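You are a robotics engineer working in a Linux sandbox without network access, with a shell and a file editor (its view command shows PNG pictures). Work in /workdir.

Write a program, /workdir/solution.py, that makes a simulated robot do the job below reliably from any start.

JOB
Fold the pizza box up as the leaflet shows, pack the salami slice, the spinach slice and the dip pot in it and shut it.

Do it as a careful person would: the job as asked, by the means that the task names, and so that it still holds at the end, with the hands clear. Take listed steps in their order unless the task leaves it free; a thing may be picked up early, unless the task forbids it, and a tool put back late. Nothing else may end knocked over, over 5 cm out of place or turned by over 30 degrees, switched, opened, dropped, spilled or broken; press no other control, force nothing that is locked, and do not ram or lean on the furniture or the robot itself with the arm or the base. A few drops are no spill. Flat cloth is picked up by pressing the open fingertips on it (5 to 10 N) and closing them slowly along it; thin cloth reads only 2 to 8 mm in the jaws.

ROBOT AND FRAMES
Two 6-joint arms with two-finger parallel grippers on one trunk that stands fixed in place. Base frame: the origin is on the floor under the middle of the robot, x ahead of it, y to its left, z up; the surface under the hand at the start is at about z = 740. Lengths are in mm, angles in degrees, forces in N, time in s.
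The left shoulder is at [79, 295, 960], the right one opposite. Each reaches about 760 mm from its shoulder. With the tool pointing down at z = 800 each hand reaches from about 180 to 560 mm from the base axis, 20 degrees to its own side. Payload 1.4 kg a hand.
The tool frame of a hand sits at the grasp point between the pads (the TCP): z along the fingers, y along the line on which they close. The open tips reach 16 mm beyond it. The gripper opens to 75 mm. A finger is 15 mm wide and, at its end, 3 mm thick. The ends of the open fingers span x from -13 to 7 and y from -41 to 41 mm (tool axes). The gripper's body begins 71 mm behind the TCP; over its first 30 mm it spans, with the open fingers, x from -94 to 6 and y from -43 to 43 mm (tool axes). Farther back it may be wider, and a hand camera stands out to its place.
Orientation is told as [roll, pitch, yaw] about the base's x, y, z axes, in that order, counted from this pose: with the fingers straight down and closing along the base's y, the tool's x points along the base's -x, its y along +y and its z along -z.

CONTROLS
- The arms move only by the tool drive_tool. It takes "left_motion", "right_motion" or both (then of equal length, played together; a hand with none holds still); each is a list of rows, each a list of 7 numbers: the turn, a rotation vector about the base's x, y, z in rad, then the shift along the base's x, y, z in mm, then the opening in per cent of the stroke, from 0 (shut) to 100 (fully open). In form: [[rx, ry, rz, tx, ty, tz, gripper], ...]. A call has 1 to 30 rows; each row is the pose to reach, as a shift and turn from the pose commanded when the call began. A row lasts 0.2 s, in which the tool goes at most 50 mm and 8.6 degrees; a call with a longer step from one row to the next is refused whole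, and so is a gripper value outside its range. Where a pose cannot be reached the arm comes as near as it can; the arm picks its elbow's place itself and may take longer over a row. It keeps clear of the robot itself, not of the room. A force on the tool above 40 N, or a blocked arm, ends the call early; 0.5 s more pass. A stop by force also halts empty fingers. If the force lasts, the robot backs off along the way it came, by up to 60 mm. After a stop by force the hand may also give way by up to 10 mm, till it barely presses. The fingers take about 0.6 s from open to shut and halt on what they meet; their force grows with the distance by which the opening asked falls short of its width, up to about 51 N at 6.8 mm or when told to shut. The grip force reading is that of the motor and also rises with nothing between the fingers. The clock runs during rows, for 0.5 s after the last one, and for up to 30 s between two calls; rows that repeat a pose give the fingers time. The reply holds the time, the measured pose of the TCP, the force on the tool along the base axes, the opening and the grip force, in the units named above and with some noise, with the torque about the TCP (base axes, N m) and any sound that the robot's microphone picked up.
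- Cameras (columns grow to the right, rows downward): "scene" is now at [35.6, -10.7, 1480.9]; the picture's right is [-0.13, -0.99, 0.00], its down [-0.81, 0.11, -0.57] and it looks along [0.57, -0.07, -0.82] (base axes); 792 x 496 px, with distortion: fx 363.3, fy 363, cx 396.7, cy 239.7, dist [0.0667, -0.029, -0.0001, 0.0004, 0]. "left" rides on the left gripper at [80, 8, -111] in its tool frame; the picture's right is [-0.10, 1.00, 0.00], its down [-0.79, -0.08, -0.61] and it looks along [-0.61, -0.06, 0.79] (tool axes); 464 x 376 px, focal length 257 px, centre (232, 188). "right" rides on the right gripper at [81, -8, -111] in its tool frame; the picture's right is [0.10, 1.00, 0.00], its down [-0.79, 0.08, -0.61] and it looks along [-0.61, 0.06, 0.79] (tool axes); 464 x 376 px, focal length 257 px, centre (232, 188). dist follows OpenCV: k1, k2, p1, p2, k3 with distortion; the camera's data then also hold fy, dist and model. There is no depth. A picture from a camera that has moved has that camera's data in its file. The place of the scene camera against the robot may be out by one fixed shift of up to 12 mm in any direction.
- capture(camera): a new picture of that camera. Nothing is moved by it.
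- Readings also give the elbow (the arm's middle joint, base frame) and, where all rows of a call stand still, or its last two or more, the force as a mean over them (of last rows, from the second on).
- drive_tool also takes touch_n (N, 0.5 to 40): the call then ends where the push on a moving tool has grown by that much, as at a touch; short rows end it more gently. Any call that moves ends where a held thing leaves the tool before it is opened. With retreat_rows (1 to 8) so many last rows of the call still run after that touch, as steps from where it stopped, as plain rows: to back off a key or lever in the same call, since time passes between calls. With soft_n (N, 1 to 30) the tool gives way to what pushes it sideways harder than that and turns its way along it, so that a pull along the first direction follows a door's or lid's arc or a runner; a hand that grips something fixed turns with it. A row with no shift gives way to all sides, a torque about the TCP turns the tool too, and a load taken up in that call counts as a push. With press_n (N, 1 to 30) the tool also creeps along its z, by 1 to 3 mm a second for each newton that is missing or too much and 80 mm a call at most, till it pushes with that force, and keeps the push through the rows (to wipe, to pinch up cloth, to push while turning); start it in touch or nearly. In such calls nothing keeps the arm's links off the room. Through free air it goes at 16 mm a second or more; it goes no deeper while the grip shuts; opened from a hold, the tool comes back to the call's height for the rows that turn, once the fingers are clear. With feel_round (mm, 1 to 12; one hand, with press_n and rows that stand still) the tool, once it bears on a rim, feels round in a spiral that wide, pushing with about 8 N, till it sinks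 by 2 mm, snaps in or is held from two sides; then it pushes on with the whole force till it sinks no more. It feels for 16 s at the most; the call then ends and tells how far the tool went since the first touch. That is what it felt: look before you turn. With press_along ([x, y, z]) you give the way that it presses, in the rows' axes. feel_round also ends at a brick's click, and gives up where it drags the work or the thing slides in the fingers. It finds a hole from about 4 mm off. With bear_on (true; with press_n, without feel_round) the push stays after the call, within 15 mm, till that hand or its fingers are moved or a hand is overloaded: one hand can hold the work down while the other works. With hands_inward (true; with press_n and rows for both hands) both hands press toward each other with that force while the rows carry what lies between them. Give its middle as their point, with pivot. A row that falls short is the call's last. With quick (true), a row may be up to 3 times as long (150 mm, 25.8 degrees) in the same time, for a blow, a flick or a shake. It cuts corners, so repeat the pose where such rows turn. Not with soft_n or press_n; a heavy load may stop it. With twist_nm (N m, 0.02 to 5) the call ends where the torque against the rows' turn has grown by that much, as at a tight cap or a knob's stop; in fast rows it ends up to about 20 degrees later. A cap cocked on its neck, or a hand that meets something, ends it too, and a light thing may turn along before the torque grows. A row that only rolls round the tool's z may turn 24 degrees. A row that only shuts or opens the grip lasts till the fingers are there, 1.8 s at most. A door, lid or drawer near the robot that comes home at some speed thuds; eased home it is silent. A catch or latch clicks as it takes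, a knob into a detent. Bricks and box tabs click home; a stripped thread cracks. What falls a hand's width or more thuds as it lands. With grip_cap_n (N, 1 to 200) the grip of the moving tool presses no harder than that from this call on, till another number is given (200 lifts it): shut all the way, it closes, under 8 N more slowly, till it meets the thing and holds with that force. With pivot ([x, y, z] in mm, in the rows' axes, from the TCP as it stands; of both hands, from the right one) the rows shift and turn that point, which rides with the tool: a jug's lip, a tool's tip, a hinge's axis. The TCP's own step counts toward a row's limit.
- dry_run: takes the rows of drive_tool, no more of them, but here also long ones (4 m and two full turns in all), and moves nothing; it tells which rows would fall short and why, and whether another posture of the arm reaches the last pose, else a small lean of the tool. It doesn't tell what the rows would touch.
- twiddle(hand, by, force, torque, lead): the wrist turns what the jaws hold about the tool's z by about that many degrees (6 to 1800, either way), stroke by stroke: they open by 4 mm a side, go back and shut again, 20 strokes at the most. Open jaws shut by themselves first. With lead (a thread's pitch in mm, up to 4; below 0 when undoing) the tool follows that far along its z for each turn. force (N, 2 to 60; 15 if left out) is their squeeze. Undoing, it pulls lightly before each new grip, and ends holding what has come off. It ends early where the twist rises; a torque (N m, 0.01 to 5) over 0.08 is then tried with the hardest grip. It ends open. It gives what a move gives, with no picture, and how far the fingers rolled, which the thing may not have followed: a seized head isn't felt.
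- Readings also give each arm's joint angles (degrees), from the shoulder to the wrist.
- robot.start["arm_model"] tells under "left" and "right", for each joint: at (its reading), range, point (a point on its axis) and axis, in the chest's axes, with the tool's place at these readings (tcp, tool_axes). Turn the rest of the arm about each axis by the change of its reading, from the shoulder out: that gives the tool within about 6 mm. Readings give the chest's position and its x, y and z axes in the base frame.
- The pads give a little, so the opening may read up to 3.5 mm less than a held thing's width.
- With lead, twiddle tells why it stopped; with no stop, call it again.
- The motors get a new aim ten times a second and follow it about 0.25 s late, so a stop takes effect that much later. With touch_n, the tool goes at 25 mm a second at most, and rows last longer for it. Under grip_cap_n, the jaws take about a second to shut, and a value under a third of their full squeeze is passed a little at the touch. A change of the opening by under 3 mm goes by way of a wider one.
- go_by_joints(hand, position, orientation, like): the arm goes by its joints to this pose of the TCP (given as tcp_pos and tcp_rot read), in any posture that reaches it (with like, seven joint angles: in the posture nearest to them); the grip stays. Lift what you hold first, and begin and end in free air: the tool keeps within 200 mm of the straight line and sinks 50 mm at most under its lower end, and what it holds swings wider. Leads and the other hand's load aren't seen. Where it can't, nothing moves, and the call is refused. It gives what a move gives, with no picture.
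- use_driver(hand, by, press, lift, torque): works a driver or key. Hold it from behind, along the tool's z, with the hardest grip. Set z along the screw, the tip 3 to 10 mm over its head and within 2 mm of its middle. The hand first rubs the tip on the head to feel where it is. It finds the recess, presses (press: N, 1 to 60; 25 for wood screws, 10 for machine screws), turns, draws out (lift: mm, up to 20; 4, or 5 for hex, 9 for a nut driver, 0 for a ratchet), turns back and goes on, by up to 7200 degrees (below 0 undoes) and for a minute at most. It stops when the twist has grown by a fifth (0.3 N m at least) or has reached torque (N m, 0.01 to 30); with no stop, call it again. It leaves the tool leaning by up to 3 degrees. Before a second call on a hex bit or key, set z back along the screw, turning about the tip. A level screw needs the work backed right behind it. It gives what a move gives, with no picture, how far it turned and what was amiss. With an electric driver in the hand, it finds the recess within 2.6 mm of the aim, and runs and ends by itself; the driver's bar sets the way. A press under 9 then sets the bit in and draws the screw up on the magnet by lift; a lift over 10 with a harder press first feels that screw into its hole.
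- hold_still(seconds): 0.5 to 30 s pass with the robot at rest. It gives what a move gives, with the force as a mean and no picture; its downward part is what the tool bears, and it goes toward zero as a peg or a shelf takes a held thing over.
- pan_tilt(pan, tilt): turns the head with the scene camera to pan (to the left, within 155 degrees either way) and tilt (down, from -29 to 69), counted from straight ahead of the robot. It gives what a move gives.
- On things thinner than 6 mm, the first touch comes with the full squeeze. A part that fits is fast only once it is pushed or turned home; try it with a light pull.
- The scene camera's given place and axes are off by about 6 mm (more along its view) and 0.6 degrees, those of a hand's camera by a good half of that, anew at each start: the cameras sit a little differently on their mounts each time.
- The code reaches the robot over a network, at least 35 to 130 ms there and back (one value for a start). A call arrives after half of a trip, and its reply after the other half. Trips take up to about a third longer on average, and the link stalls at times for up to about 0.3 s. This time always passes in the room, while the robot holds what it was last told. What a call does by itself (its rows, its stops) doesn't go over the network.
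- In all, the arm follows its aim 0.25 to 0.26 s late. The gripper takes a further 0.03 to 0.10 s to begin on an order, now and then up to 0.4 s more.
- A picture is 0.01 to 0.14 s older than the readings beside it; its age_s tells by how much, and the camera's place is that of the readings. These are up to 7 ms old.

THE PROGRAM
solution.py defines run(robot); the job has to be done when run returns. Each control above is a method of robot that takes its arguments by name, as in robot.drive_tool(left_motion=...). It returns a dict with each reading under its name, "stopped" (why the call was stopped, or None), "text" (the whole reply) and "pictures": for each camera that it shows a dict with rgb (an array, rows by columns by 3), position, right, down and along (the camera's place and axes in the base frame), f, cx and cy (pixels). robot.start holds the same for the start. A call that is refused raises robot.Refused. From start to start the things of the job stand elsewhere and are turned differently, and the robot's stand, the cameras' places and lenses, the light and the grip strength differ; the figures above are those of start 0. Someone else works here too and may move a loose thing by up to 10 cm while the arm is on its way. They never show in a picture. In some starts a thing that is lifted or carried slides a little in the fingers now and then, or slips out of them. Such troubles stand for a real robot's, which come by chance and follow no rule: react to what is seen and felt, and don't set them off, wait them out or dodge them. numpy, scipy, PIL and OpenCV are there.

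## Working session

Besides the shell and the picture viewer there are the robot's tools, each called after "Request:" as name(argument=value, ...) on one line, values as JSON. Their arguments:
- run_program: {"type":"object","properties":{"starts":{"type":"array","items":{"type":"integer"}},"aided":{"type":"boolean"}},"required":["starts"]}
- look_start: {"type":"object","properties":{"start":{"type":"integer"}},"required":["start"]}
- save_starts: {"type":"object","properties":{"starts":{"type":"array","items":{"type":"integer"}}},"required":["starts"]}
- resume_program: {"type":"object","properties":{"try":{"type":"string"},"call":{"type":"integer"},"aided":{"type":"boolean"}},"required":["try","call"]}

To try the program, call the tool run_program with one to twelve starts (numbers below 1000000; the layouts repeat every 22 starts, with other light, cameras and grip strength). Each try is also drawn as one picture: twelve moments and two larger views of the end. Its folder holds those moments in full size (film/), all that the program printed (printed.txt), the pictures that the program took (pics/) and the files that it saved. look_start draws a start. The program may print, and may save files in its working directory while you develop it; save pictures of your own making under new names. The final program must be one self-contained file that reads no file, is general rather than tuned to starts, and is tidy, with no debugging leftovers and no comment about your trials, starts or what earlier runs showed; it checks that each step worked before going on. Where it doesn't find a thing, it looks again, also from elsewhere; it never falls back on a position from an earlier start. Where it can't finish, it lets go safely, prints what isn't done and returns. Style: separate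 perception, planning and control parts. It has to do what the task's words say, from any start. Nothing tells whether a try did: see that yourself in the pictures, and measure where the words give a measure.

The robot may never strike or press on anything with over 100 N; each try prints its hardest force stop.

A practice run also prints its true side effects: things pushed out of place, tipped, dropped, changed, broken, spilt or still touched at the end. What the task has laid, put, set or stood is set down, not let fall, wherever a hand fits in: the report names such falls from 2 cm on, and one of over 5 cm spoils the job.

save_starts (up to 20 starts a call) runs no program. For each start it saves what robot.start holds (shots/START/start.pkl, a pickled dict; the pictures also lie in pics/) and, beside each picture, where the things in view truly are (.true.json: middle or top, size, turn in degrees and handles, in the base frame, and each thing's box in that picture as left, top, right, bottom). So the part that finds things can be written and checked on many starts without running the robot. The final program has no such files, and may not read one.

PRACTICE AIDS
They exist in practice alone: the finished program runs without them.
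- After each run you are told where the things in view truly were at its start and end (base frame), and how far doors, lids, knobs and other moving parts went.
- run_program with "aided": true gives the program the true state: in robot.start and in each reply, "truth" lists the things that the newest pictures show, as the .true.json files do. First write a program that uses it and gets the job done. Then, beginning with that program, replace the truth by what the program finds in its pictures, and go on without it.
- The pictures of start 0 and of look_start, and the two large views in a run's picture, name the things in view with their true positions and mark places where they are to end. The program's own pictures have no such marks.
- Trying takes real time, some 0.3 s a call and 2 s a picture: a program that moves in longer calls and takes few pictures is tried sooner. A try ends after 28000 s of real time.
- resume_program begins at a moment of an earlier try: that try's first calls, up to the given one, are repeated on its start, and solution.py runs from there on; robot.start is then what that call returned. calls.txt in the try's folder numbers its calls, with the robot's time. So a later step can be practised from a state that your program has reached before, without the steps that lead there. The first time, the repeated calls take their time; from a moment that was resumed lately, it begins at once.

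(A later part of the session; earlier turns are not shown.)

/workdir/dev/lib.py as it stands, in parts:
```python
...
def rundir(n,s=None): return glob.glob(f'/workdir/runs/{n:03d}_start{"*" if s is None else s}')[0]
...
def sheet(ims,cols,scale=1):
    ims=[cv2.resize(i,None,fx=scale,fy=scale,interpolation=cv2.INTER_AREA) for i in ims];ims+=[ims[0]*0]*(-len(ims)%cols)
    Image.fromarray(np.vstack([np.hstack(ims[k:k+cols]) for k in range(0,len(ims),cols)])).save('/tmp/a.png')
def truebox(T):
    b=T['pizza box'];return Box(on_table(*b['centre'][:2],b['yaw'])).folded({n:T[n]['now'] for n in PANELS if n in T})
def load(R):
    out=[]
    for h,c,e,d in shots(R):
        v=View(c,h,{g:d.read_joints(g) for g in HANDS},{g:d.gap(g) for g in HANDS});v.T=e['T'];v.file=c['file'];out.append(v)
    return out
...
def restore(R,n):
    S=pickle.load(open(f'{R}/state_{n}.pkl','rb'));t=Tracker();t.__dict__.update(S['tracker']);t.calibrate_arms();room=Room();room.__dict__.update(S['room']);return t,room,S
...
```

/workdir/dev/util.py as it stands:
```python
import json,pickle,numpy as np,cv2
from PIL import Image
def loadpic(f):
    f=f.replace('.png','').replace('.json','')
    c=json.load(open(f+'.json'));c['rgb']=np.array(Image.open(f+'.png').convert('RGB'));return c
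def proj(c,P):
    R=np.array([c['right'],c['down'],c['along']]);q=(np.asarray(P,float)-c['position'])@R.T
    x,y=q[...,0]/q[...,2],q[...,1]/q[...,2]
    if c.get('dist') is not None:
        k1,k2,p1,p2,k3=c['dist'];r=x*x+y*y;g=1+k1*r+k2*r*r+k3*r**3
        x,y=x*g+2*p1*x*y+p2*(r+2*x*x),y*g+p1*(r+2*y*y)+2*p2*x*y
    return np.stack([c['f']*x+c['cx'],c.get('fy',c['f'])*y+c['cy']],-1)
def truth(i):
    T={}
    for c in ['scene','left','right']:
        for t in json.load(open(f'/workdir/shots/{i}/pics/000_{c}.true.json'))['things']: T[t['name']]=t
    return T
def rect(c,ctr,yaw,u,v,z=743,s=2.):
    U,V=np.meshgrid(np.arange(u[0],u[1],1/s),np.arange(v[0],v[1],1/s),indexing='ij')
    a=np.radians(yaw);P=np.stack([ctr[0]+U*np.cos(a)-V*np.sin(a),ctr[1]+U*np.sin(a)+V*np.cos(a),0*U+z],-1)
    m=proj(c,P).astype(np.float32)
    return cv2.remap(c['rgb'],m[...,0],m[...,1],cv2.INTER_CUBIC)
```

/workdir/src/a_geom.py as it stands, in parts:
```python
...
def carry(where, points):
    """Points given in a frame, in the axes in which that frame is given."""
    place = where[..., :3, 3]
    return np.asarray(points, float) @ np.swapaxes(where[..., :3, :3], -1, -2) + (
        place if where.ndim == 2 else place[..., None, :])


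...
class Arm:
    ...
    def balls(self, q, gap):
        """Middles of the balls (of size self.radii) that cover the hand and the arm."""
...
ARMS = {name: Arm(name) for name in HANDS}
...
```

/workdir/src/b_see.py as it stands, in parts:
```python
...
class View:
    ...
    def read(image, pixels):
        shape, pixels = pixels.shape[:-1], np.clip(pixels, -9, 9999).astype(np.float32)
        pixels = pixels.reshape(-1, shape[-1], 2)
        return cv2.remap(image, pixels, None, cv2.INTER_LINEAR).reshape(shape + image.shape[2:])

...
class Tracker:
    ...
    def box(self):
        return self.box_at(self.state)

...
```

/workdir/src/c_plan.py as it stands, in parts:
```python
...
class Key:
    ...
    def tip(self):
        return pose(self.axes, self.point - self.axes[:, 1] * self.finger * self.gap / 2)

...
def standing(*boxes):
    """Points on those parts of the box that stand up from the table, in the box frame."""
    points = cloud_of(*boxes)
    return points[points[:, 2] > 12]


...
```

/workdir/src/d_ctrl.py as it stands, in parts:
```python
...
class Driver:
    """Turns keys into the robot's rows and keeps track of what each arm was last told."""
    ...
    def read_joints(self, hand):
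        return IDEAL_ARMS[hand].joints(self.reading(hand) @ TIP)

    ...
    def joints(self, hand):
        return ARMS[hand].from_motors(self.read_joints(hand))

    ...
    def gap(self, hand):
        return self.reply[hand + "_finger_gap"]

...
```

```bash
cd /workdir; dev/lg | sed -E 's/ (iw|rfe|wt) [0-9]+\([0-9]+\)//g' | awk '($1>=790 && $1<=826)||($1>=856&&$1<=870)||($1>=897&&$1<=910)||($1>=921&&$1<=925)||($1>=935&&$1<=950)' | grep -E "^[0-9]+ " | cut -c1-150
```

```text
790 r g74/0 F0,0,-2 @5,451,325
791 l g0/36 F1,0,1 @52,14,71
793 l g0/36 F3,1,15 @49,13,2
794 r g0/39 F0,1,0 @7,370,68
796 l g0/36 F0,-1,15 @48,13,2 r g0/39 F0,-1,2 @4,371,8
797 r g0/39 F0,-1,-1 @2,367,7
798 r g0/39 F-1,0,-4 @2,367,7
799 r g0/39 F0,0,-1 @2,368,8
800 l g0/36 F1,-5,16 @47,19,2 r g0/39 F1,2,2 @2,175,20 pb=480,146,163 bw=7 l=43
801 l g0/36 F2,-7,16 @47,21,3 r g0/39 F0,3,3 @4,129,57 pb=480,145,163 bw=50 l=42 rbe=86
802 l g0/36 F1,-5,17 @48,19,2 r g0/39 F-3,-3,-2 @15,296,125 pb=480,144,163 bw=16 l=20 rbe=84
803 l g0/35 F0,0,-1 @51,38,67
804 r g0/39 F0,0,-1 @26,474,324
805 l g74/0 F0,1,0 @55,103,246
807 l g74/0 F-1,0,1 @216,-100,330
808 r g75/0 F2,3,-1 @33,253,226
810 r g75/0 F0,-1,2 @27,472,327
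811 l g0/38 F1,1,0 @52,18,72
813 l g0/37 F4,1,16 @49,13,2
814 r g0/36 F0,0,0 @3,367,69
816 l g0/38 F1,1,14 @49,14,2 r g0/36 F2,0,4 @4,369,9
817 r g0/37 F0,0,0 @2,367,7
818 r g0/36 F-3,0,-1 @0,367,7
819 r g0/36 F0,1,1 @0,367,8
820 l g0/38 F-1,-2,14 @49,16,2 r g0/36 F2,5,4 @-5,146,25 pb=480,145,163 bw=23 l=38 the right forearm leant on something, up to 5 N
821 l g0/37 F1,-4,14 @49,17,2 r g0/36 F0,2,0 @4,94,58 lbe=90 bw=90 l=26 rbe=90 the right forearm leant on something, up to 5 N
822 l g0/38 F0,0,15 @49,16,2 r g0/36 F-1,0,-3 @4,267,124 bw=33 l=21 rbe=84
823 l g0/37 F1,0,-2 @50,19,67 lbe=88
824 r g0/36 F0,-2,0 @26,474,324
825 l g75/0 F-1,-1,-1 @32,81,187
856 r g75/0 F2,1,0 @-170,205,81
858 r g75/0 F0,-1,1 @-172,207,52
859 r g75/0 F-2,-1,0 @-170,209,42
860 r g75/0 F-4,-3,0 @-170,208,45
861 r g75/0 F5,3,1 @-170,206,22
862 r g50/10 F-1,1,1 @-170,207,19
863 r g50/9 F0,-5,0 @7,-5,76 pb=450,167,148 bw=32 l=20
864 r g50/10 F-2,-10,-1 @5,-5,70
865 r g50/10 F0,-5,-1 @8,-1,67
866 r g50/11 F0,0,-1 @7,-6,79
867 r g50/10 F-1,-10,0 @7,-3,68
868 r g50/10 F-2,-8,0 @9,-5,12
869 r g58/0 F0,-5,-1 @7,-6,79
870 r g75/0 F0,-3,0 @-42,44,140
897 r g75/0 F6,5,0 @-345,157,55
898 r g75/0 F-1,-2,0 @-344,158,50
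899 r g75/0 F-2,-2,0 @-347,159,51
900 r g75/0 F3,0,0 @-347,159,51
901 r g75/0 F-1,0,-1 @-347,159,54
902 r g75/0 F0,0,0 @-348,157,33
903 r g50/13 F3,3,0 @-347,157,30
904 r g50/13 F0,1,-1 @-44,-20,79 pb=447,169,146
905 r g50/12 F1,9,0 @-43,-21,71
906 r g50/13 F2,4,-1 @-43,-21,72
907 r g50/13 F0,2,2 @-46,-33,35
908 r g58/0 F0,-1,-1 @-45,-23,83
909 r g75/0 F1,-3,0 @43,44,132
921 l g75/0 F0,0,-2 @193,-26,329
922 r g75/0 F1,7,-2 @-362,167,198
924 r g75/0 F0,-1,0 @-366,167,195 right hand out of reach, approached as far as the arm can: row 1 (row 1: the arm can't take that pose from this post
925 r g75/0 F-1,0,1 @-156,461,329
935 r g75/0 F-3,-4,1 @-438,133,48
936 r g75/0 F9,7,1 @-440,136,41
937 r g75/0 F-2,-2,-1 @-438,138,36
938 r g75/0 F2,2,0 @-437,137,38
939 r g75/0 F0,1,0 @-437,137,38
940 r g75/0 F4,2,0 @-439,134,15
941 r g50/10 F3,2,1 @-440,133,15
942 r g50/10 F0,-2,-1 @-145,51,63
943 r g50/9 F-1,-3,0 @2,62,65
944 r g50/9 F2,4,-1 @2,63,69
945 r g50/9 F2,8,-1 @3,60,73
946 r g50/10 F1,2,0 @3,60,74
947 r g50/9 F0,-1,-1 @2,60,74
948 r g50/9 F0,0,4 @4,55,28
949 r g59/0 F0,-1,-1 @4,61,81
950 r g59/0 F-1,-1,1 @-157,461,327
```

View /workdir/runs/074_start2/film.png

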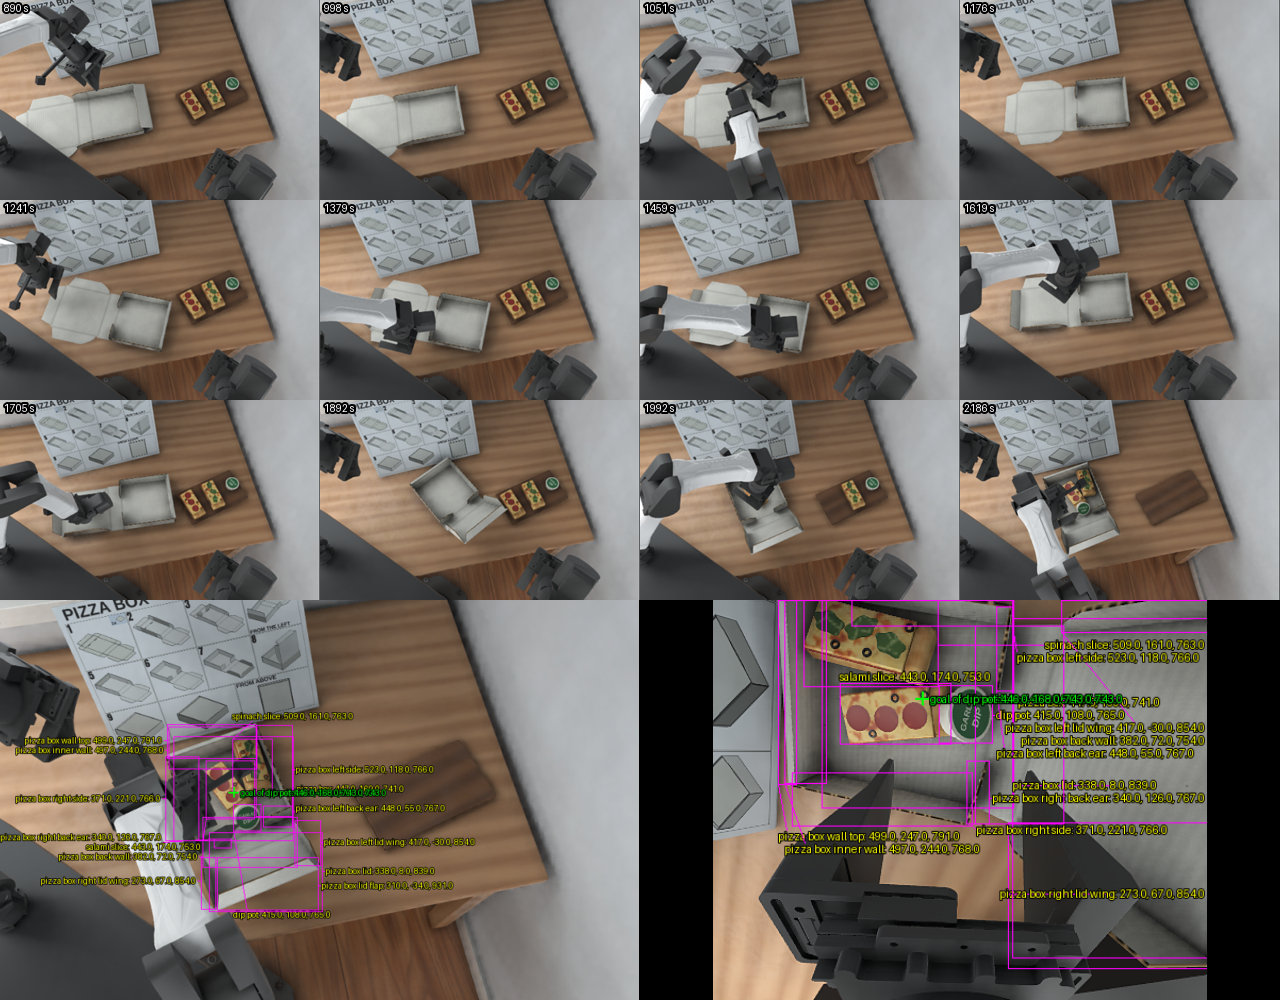

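```bash
cd /workdir/dev; ./lg | grep -E "^(838|847|924) " | cut -c1-420; python3 - <<'EOF'
from lib import *
R=rundir(74);L={e['n']:e for e in pickle.load(open(R+'/log.pkl','rb'))};t,room,S=restore(R,838)
A=ARMS['right']
for n in(820,821,836,838,845,847,922,924):
    d=Driver.__new__(Driver);d.reply=L[n]['o'];q=d.joints('right');b=A.balls(q,d.gap('right'));box=truebox(L[n]['T']);D=cdist(b,carry(box.where,standing(box))).min(1)-A.radii
    print(n,d.read_joints('right').round(),d.tip('right')[:3,3].round(),'low',(b[:,2]-A.radii-740)[14:].min().round(),14+(b[:,2]-A.radii)[14:].argmin(),'box',D[26:].min().round(),26+D[26:].argmin())
print(open(R+'/calls.txt').read().split('\n')[837][:1500])
EOF
```

```text
838 r g75/0 F-3,1,4 @-238,531,389 stopped in row 24 (right hand): the force on the tool passed its limit at 40 N (the readings are from after the stop); the commanded pose is now the measured one
847 r g75/0 F-1,0,2 @-265,531,446 stopped in row 23 (right hand): the force on the tool passed its limit at 40 N (the readings are from after the stop); the commanded pose is now the measured one
924 r g75/0 F0,-1,0 @-366,167,195 right hand out of reach, approached as far as the arm can: row 1 (row 1: the arm can't take that pose from this posture; short by 5.0 mm and 2.0 degrees)
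820 [ 22.  46. 116. -28.  52.  54.] [442.   4. 765.] low 43.0 20 box -5.0 30
821 [32. 44. 93. 10. 67. 55.] [449.  56. 798.] low 103.0 20 box 102.0 26
836 [10. 40. 73. 50. 74. 72.] [ 530. -126.  889.] low 200.0 14 box 53.0 26
838 [-25.  29.  41.  62.  62.   2.] [ 553. -432. 1129.] low 288.0 45 box 322.0 45
845 [ 11.  41.  56.  67.  77. 101.] [ 554. -118.  958.] low 267.0 14 box 140.0 26
847 [-25.  27.  39.  52.  65.  11.] [ 578. -441. 1186.] low 290.0 45 box 322.0 45
922 [  24.   63.   27.   66.  117. -102.] [ 653. -172.  938.] low 215.0 16 box 139.0 38
924 [ 24.  68.  17.  71. 117. -99.] [ 657. -174.  935.] low 213.0 16 box 124.0 41
838 1888.8 s drive_tool
```

```bash
cd /workdir/dev; python3 - <<'EOF'
from lib import *
from util import rect
ims=[]
for i in range(22):
    c=loadpic(f'/workdir/shots/{i}/pics/000_scene');im=rect(c,(0,0),-45,(-500,1100),(0,1000),740,0.2);im=np.ascontiguousarray(im.transpose(1,0,2)[::-1])
    for u in(0,500,700,900): cv2.line(im,((u+500)//5,190),((u+500)//5,200),(255,0,0))
    cv2.putText(im,str(i),(3,15),0,.5,(255,255,0));ims.append(im)
sheet(ims,4)
EOF
```

```text
(no output)
```

View /tmp/a.png

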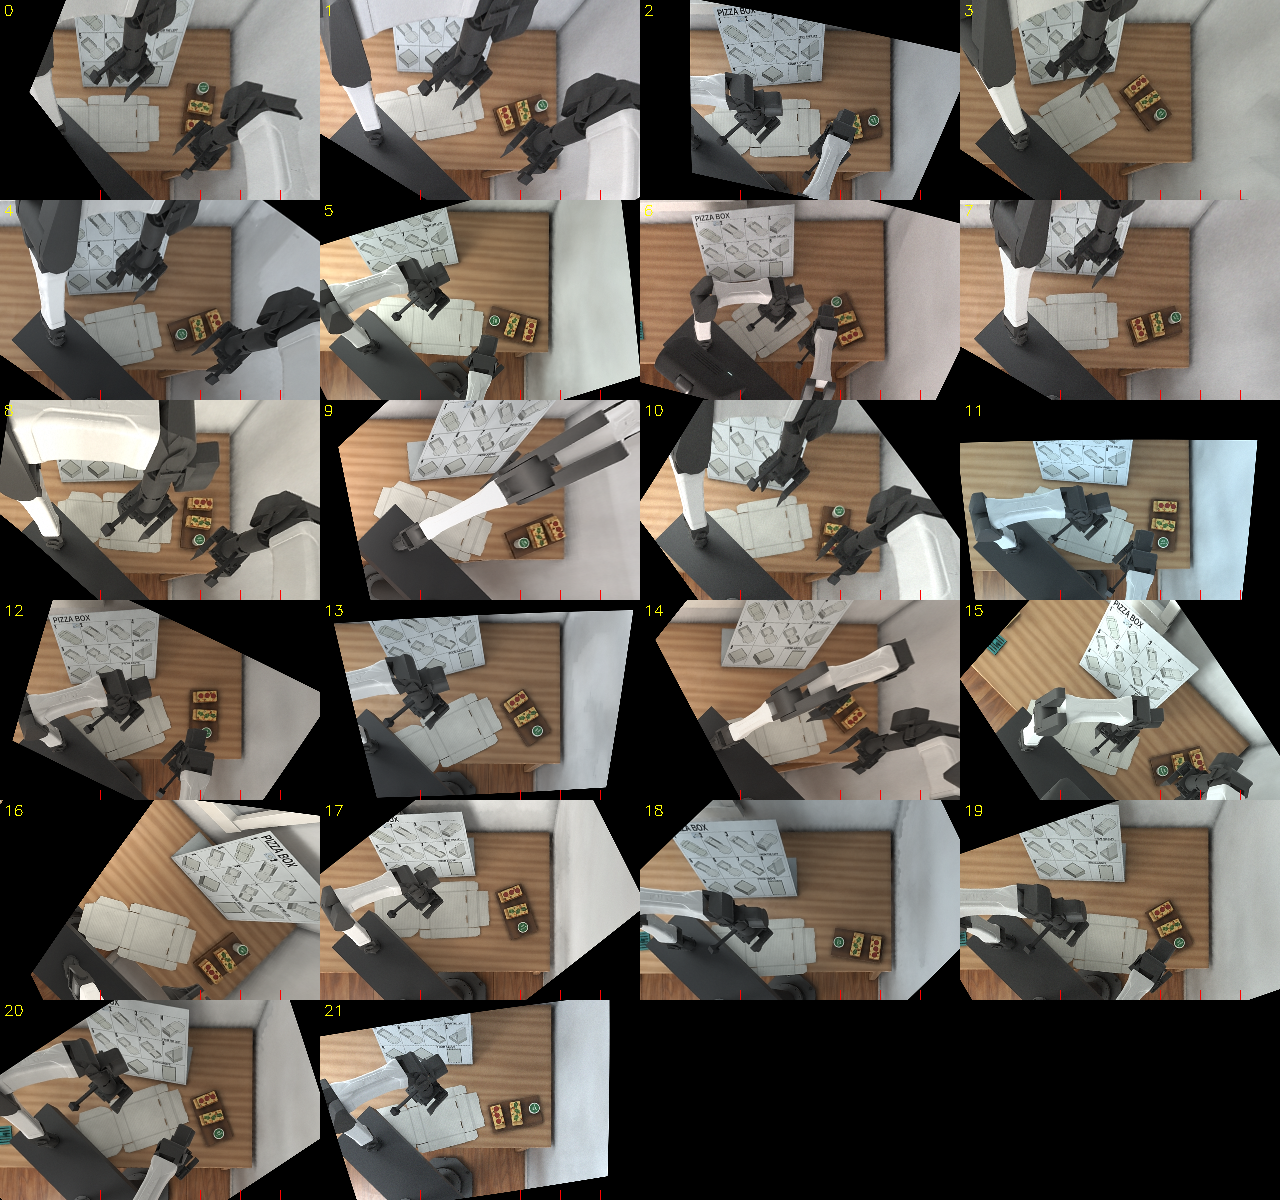

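```bash
cd /workdir; wc -l src/*.py; cat src/a_geom.py
```

```text
  343 src/a_geom.py
  395 src/b_see.py
  693 src/c_plan.py
  206 src/d_ctrl.py
  309 src/e_job.py
 1946 total
"""Folds a pizza box from its flat blank, packs two slices and a dip pot in it and shuts it.

Parts: geometry and models, perception, planning, control, and the job itself.
Lengths are in mm, angles in degrees, forces in N. Poses are 4 x 4 matrices.
The box frame lies on the table under the middle of the box's floor:
x to the box's right, y toward the lid, z up.
"""
import contextlib
import copy
import itertools
import re
from dataclasses import dataclass, field, replace

import cv2
import numpy as np
from scipy.optimize import least_squares
from scipy.spatial.distance import cdist
from scipy.spatial.transform import Rotation

# =====================================================================================
# Geometry and models
# =====================================================================================

X, Y, UP = np.eye(3)
NOWHERE = np.zeros(3)
HANDS = ("left", "right")
TABLE = 740.0


def sind(angle):
    return np.sin(np.radians(angle))


def cosd(angle):
    return np.cos(np.radians(angle))


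def atand(rise, run):
    return np.degrees(np.arctan2(rise, run))


def unit(vector):
    vector = np.asarray(vector, float)
    return vector / np.linalg.norm(vector, axis=-1, keepdims=True)


def turn(axis, angle):
    """Rotation matrix about an axis; an array of angles gives an array of matrices."""
    cross = np.cross(np.eye(3), unit(axis))
    angle = np.asarray(angle, float)[..., None, None]
    return np.eye(3) + sind(angle) * cross + (1 - cosd(angle)) * (cross @ cross)


def from_vector(degrees):
    return Rotation.from_rotvec(degrees, degrees=True).as_matrix()


def to_vector(matrix):
    return Rotation.from_matrix(matrix).as_rotvec(degrees=True)


def frame(z, x):
    """Axes with the given z, and x as near as may be to the given one."""
    z, x = unit(z), np.asarray(x, float)
    x = unit(x - z * (x @ z))
    return np.column_stack([x, np.cross(z, x), z])


def pose(axes, place):
    axes, place = np.asarray(axes), np.asarray(place)
    result = np.zeros(np.broadcast_shapes(axes.shape[:-2], place.shape[:-1]) + (4, 4))
    result[..., :3, :3], result[..., :3, 3], result[..., 3, 3] = axes, place, 1
    return result


def shift(vector):
    return pose(np.eye(3), vector)


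def about(point, axes):
    """A turn about a point."""
    return pose(axes, point - axes @ point)


def on_table(x, y, yaw, height=0.0):
    return pose(turn(UP, yaw), np.stack(np.broadcast_arrays(x, y, TABLE + height), -1))


def yaw_of(matrix):
    return atand(matrix[..., 1, 0], matrix[..., 0, 0])


def carry(where, points):
    """Points given in a frame, in the axes in which that frame is given."""
    place = where[..., :3, 3]
    return np.asarray(points, float) @ np.swapaxes(where[..., :3, :3], -1, -2) + (
        place if where.ndim == 2 else place[..., None, :])


def grid(*ranges):
    return np.stack(np.meshgrid(*ranges, indexing="ij"), -1).reshape(-1, len(ranges)).astype(float)


def apart(first, second):
    """The distance and the angle between two poses."""
    return np.linalg.norm([(second - first)[:3, 3], to_vector(second[:3, :3] @ first[:3, :3].T)], axis=1)


def between(first, second, share):
    spin = to_vector(second[:3, :3] @ first[:3, :3].T)
    return pose(from_vector(share * spin) @ first[:3, :3], (first + share * (second - first))[:3, 3])


invert = np.linalg.inv
STROKE = 75.0
TIP = shift([0, 0, 16.0])


def other_hand(hand):
    return HANDS[hand == "left"]


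def hand_balls(side):
    """Balls that cover a hand: x, y, z from between the fingertips, radius, share of the gap in y."""
    finger = [(0, 1, -8, 6), (-9, 3, -26, 9), (-4, 6, -50, 11), (-30, 6, -50, 13),
              (-6, 11, -74, 14), (-40, 11, -72, 14), (-78, 11, -76, 15)]
    balls = [(x, s * y, z, r, s / 2) for x, y, z, r in finger for s in (-1, 1)]
    balls += [(x, y, -96, 14, 0) for x in (-84, -44, -5) for y in (-29, 0, 29)]
    balls += [(-44, 0, z, 32, 0) for z in (-128, -160, -192)]
    balls += [(88, 8 * side, -133, 20, 0), (25, 3 * side, -137, 9, 0), (52, 5 * side, -137, 9, 0)]
    return np.array(balls, float)


class Arm:
    """One arm's kinematics. Poses are those of the point between the fingertips."""

    LOW = np.array([-148, -88, 22, -88, 2, -118.0])
    HIGH = np.array([173, 118, 175, 88, 178, 118.0])
    STIFFNESS = np.radians([80, 80, 80, 10, 10, 10.0]) * 1000
    UPPER, FORE, BEND, WRIST = 264.0, 252.24, 13.76, 74.1
    HAND = np.array([43.9, 0, 182.3])
    WEIGHT_AT = np.array([[-44, 0, -130.0]])
    ERROR_SPREADS = np.array([0.45, 0.4, 0.5, 2.7, 1.6, 1.6, 2, 1.5, 1.5, 0.25, 0.2, 0.25, 0.3, 0.3, 0.3])
    STAND_SHIFTS = np.array([[5.1, 1, 4.6, 4, -0.9, -0.3], [1.4, 1.4, -0.2, 0, -2, 0.7], [-1.7, -1.6, -0.2, -0.4, 0.5, 0.1]])

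    def __init__(self, name):
        self.name = name
        self.side = 1.0 if name == "left" else -1.0
        self.base = np.array([60, 300 * self.side, 960.0])
        self.offsets, self.flex, self.stand = np.zeros(6), np.zeros(6), shift(self.base)
        self.shape = hand_balls(self.side)
        self.radii = np.r_[self.shape[:, 3], 33, 33, 30, [37] * 9, 50, [38] * 4]

    def calibrate(self, errors):
        """Takes in how the real arm differs from what its motors tell: six joint offsets, a shift
        and a tilt of its stand (the shift goes with the offsets), and the wrist's sag."""
        self.offsets = errors[:6]
        moved = self.STAND_SHIFTS @ self.offsets * [1, self.side, 1] + errors[6:9] - 2.4 * UP
        self.stand = pose(turn(Y, errors[9] - 1.07), self.base + moved)
        self.flex = np.array([0, 0.13, 0.12, 0.65 + errors[10], 1.1 + errors[11], 0]) / 100

    def chain(self, q):
        """The tip's pose, and a point on each joint's axis and that axis, at joint angles q."""
        q, s = np.asarray(q, float), self.side
        swing = self.stand[:3, :3] @ turn(UP, -s * q[..., 0])
        upper, fore, wrist = (swing @ turn(Y, q[..., 1:k].sum(-1)) for k in (2, 3, 4))
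        hand = wrist @ turn(X, -s * (q[..., 4] - 90)) @ turn(UP, -s * q[..., 5])
        shoulder = self.stand[:3, 3] + 20 * swing[..., 0]
        elbow = shoulder + self.UPPER * upper[..., 2]
        pitch = elbow + fore @ np.array([-60, 0, 245.0])
        yaw = pitch + self.WRIST * wrist[..., 2]
        points = np.stack([self.stand[:3, 3] + 0 * shoulder, shoulder, elbow, pitch, yaw, yaw], -2)
        axes = np.stack([-s * swing[..., 2], *[swing[..., 1]] * 3, -s * wrist[..., 0], -s * hand[..., 2]], -2)
        return pose(hand, yaw + hand @ self.HAND), points, axes

    def forward(self, q):
        return self.chain(q)[0]

    def joints(self, tip):
        """Joint angles for a tip pose; beyond reach the elbow comes out below its range."""
        tip = invert(self.stand) @ tip
        s, axes = self.side, tip[..., :3, :3]
        centre = tip[..., :3, 3] - axes @ self.HAND
        swing = atand(centre[..., 1], centre[..., 0])
        axes = turn(UP, -swing) @ axes
        pitch = atand(axes[..., 0, 2], axes[..., 2, 2]) % 360
        lean = np.degrees(np.arcsin(np.clip(axes[..., 1, 2], -1, 1)))
        axes = turn(X, lean) @ turn(Y, -pitch) @ axes
        roll = atand(axes[..., 1, 0], axes[..., 0, 0])
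        out = np.hypot(centre[..., 0], centre[..., 1]) - 20 - self.WRIST * sind(pitch)
        rise = centre[..., 2] - self.WRIST * cosd(pitch)
        stretch = (out ** 2 + rise ** 2 - self.UPPER ** 2 - self.FORE ** 2) / (2 * self.UPPER * self.FORE)
        bend = np.degrees(np.arccos(np.clip(stretch, -1, 1)))
        lift = atand(out, rise) - atand(self.FORE * sind(bend), self.UPPER + self.FORE * cosd(bend))
        elbow = bend + self.BEND - 40 * np.maximum(stretch - 1, 0)
        return np.stack([-s * swing, lift, elbow, pitch - lift - elbow, 90 + s * lean, -s * roll], -1)

    def slack(self, q):
        """Degrees left to the nearest end of a joint's range."""
        return np.minimum(q - self.LOW, self.HIGH - q).min(-1)

    def aim(self, q, force=NOWHERE, point=NOWHERE):
        """The angles to ask of the motors so that the soft joints stand at q and exert a force at a point."""
        tip, points, axes = self.chain(q)
        sag = -self.flex * np.cross(axes, carry(tip, self.WEIGHT_AT) - points)[..., 2]
        levers = np.cross(axes, point[..., None, :] - points)
        return q - self.offsets - sag + (levers * force[..., None, :]).sum(-1) / self.STIFFNESS

    def from_motors(self, angles):
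        q = angles + self.offsets
        return q + angles - self.aim(q)

    def balls(self, q, gap):
        """Middles of the balls (of size self.radii) that cover the hand and the arm."""
        tip, points, axes = self.chain(q)
        local = self.shape[:, :3] + np.asarray(gap, float)[..., None, None] * self.shape[:, 4:] * Y
        hand = local @ np.swapaxes(tip[..., :3, :3], -1, -2) + tip[..., None, :3, 3]
        shoulder, elbow, pitch, yaw = (points[..., k, :] for k in (1, 2, 3, 4))
        rest = [yaw + self.side * d * axes[..., 4, :] for d in (45, 75, 0)]
        rest += [pitch + d * axes[..., 3, :] for d in (-12, 12)]
        rest += [pitch + t * (elbow - pitch) for t in np.linspace(0.13, 1, 8)]
        rest += [elbow + t * (shoulder - elbow) for t in (0.14, 0.28, 0.41, 0.53)]
        return np.concatenate([hand, np.stack(rest, -2)], -2)


ARMS = {name: Arm(name) for name in HANDS}
IDEAL_ARMS = {name: Arm(name) for name in HANDS}
BEAM = np.array([[-65, -405, 798], [160, 405, 893.0]])
CARD = 3.0
BOARD = np.array([140, 250, 10.0])
FOODS = {"salami slice": np.array([50, 112, 20.0]), "spinach slice": np.array([50, 112, 20.0]),
         "dip pot": np.array([51, 51, 24.0])}
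LEAFLET_FACE = turn(X, -20) @ UP


class Panel:
    """A convex panel of the flat blank: its crease's middle, the way out from it, and its outline."""

    def __init__(self, parent, crease, out, outline):
        self.parent = parent
        self.crease, self.out = np.array([*crease, CARD / 2]), np.array([*out, 0.0])
        self.axis = np.cross(self.out, UP)
        self.corners = np.array([(x, y, CARD / 2) for x, y in outline])
        self.length = ((self.corners - self.crease) @ self.out).max()
        edges = np.roll(self.corners, -1, 0) - self.corners
        self.middles = self.corners + edges / 2
        self.normals = np.vstack([unit(np.cross(edges, UP)), UP, -UP])
        self.levels = np.r_[(self.normals[:-2] * self.corners).sum(1), CARD, 0]
        self.cut = np.zeros(len(self.levels), bool)
        counts = (np.linalg.norm(edges, axis=1) / 4).astype(int)
        edge = np.repeat(np.arange(len(edges)), counts)
        shares = np.concatenate([(np.arange(count) + 0.5) / count for count in counts])
        self.rim, self.rim_way = self.corners[edge] + shares[:, None] * edges[edge], unit(edges[edge])

    def outside(self, points):
        """About how far points lie outside the panel."""
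        return (points @ self.normals.T - self.levels).max(-1)

    def meet(self, eye, rays):
        """How far along each ray it meets the panel, and on which of its faces."""
        speeds = self.normals @ rays.T + 1e-9
        depths = (self.levels - self.normals @ eye)[:, None] / speeds
        entries = np.where(speeds < 0, depths, -np.inf)
        entry = entries.max(0)
        hit = (entry > 0) & (entry < np.where(speeds > 0, depths, np.inf).min(0))
        return np.where(hit, entry, np.inf), entries.argmax(0)


def blank():
    def whole(*half):
        return [*half, *((-x, y) for x, y in half[::-1])]

    panels = {
        "floor": Panel("", (0, 0), (1, 0), whole((91.5, -96.5), (91.5, 96.5))),
        "front wall": Panel("floor", (0, -96.5), (0, -1), whole((93, -145.5), (93, -96.5))),
        "wall top": Panel("front wall", (0, -145.5), (0, -1), whole((89, -152.5), (89, -145.5))),
        "inner wall": Panel("wall top", (0, -152.5), (0, -1), whole((86, -199.5), (89, -152.5))),
        "back wall": Panel("floor", (0, 96.5), (0, 1), whole((91.5, 96.5), (91.5, 145.5))),
        "lid": Panel("back wall", (0, 145.5), (0, 1), whole((87, 145.5), (87, 329))),
        "lid flap": Panel("lid", (0, 329), (0, 1), whole((82, 329), (71, 369))),
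    }
    for name, s in (("right", 1), ("left", -1)):
        def mirror(*points):
            return [(s * x, y) for x, y in points][::s]

        side = name + " side"
        panels[side] = Panel("floor", (s * 91.5, 0), (s, 0), mirror(
            (91.5, -93.5), (141, -93.5), (141, 93.5), (91.5, 93.5)))
        panels[name + " front ear"] = Panel(side, (s * 116, -93.5), (0, -1), mirror(
            (94, -93.5), (94, -153.5), (128, -153.5), (139.3, -133), (139.3, -93.5)))
        panels[name + " back ear"] = Panel(side, (s * 116, 93.5), (0, 1), mirror(
            (94, 93.5), (139.3, 93.5), (139.3, 128), (128, 148.5), (94, 148.5)))
        panels[name + " lid wing"] = Panel("lid", (s * 87, 250), (s, 0), mirror(
            (87, 148), (100, 154), (112, 167), (121, 181), (128, 196), (128, 308), (87, 322)))
        panels[name + " tab"] = Panel("inner wall", (s * 50, -199.5), (0, -1), mirror(
            (33, -199.5), (33, -202.3), (68, -202.3), (68, -199.5)))
    for name, panel in panels.items():
        joined = [other for key, other in panels.items() if other.parent == name or key == panel.parent]
        beyond = panel.middles + 0.4 * panel.normals[:-2]
        panel.cut[:-2] = np.min([other.outside(beyond) for other in joined], 0) > 0
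    return panels


PANELS = blank()


@dataclass
class Box:
    """Where the box lies and how far each crease is folded."""
    where: np.ndarray
    angles: dict = field(default_factory=lambda: dict.fromkeys(PANELS, 0.0))

    def folded(self, angles):
        return Box(self.where, {**self.angles, **angles})

    def frames(self):
        """For each panel, the move from its place in the flat blank to its place in the box frame."""
        frames = {"": np.eye(4)}
        for name, panel in PANELS.items():
            frames[name] = frames[panel.parent]
            if self.angles[name]:
                frames[name] = frames[name] @ about(panel.crease, turn(panel.axis, self.angles[name]))
        del frames[""]
        return frames

    def cloud(self, names=PANELS):
        """Points on the rims of panels, in the box frame."""
        frames = self.frames()
        return np.vstack([carry(frames[name], PANELS[name].rim[::3]) for name in names])

    def meet(self, eye, rays, names=PANELS):
        """How far along each ray (box frame) it meets the box, and how white that looks there:
        1 on a lit face, 0.5 on one in shadow, 0 on a brown cut edge."""
        frames = self.frames()
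        nearest, white = np.full(len(rays), np.inf), np.zeros(len(rays))
        for name in names:
            panel, axes = PANELS[name], frames[name][:3, :3]
            depth, face = panel.meet(carry(invert(frames[name]), eye), rays @ axes)
            low = eye[2] + np.minimum(depth, 1e4) * rays[:, 2] < 10
            lit = (panel.normals @ axes[2])[face] > np.where(low, 0.5, -0.2)
            white = np.where(depth < nearest, ~panel.cut[face] * (0.5 + 0.5 * lit), white)
            nearest = np.minimum(depth, nearest)
        return nearest, white
```

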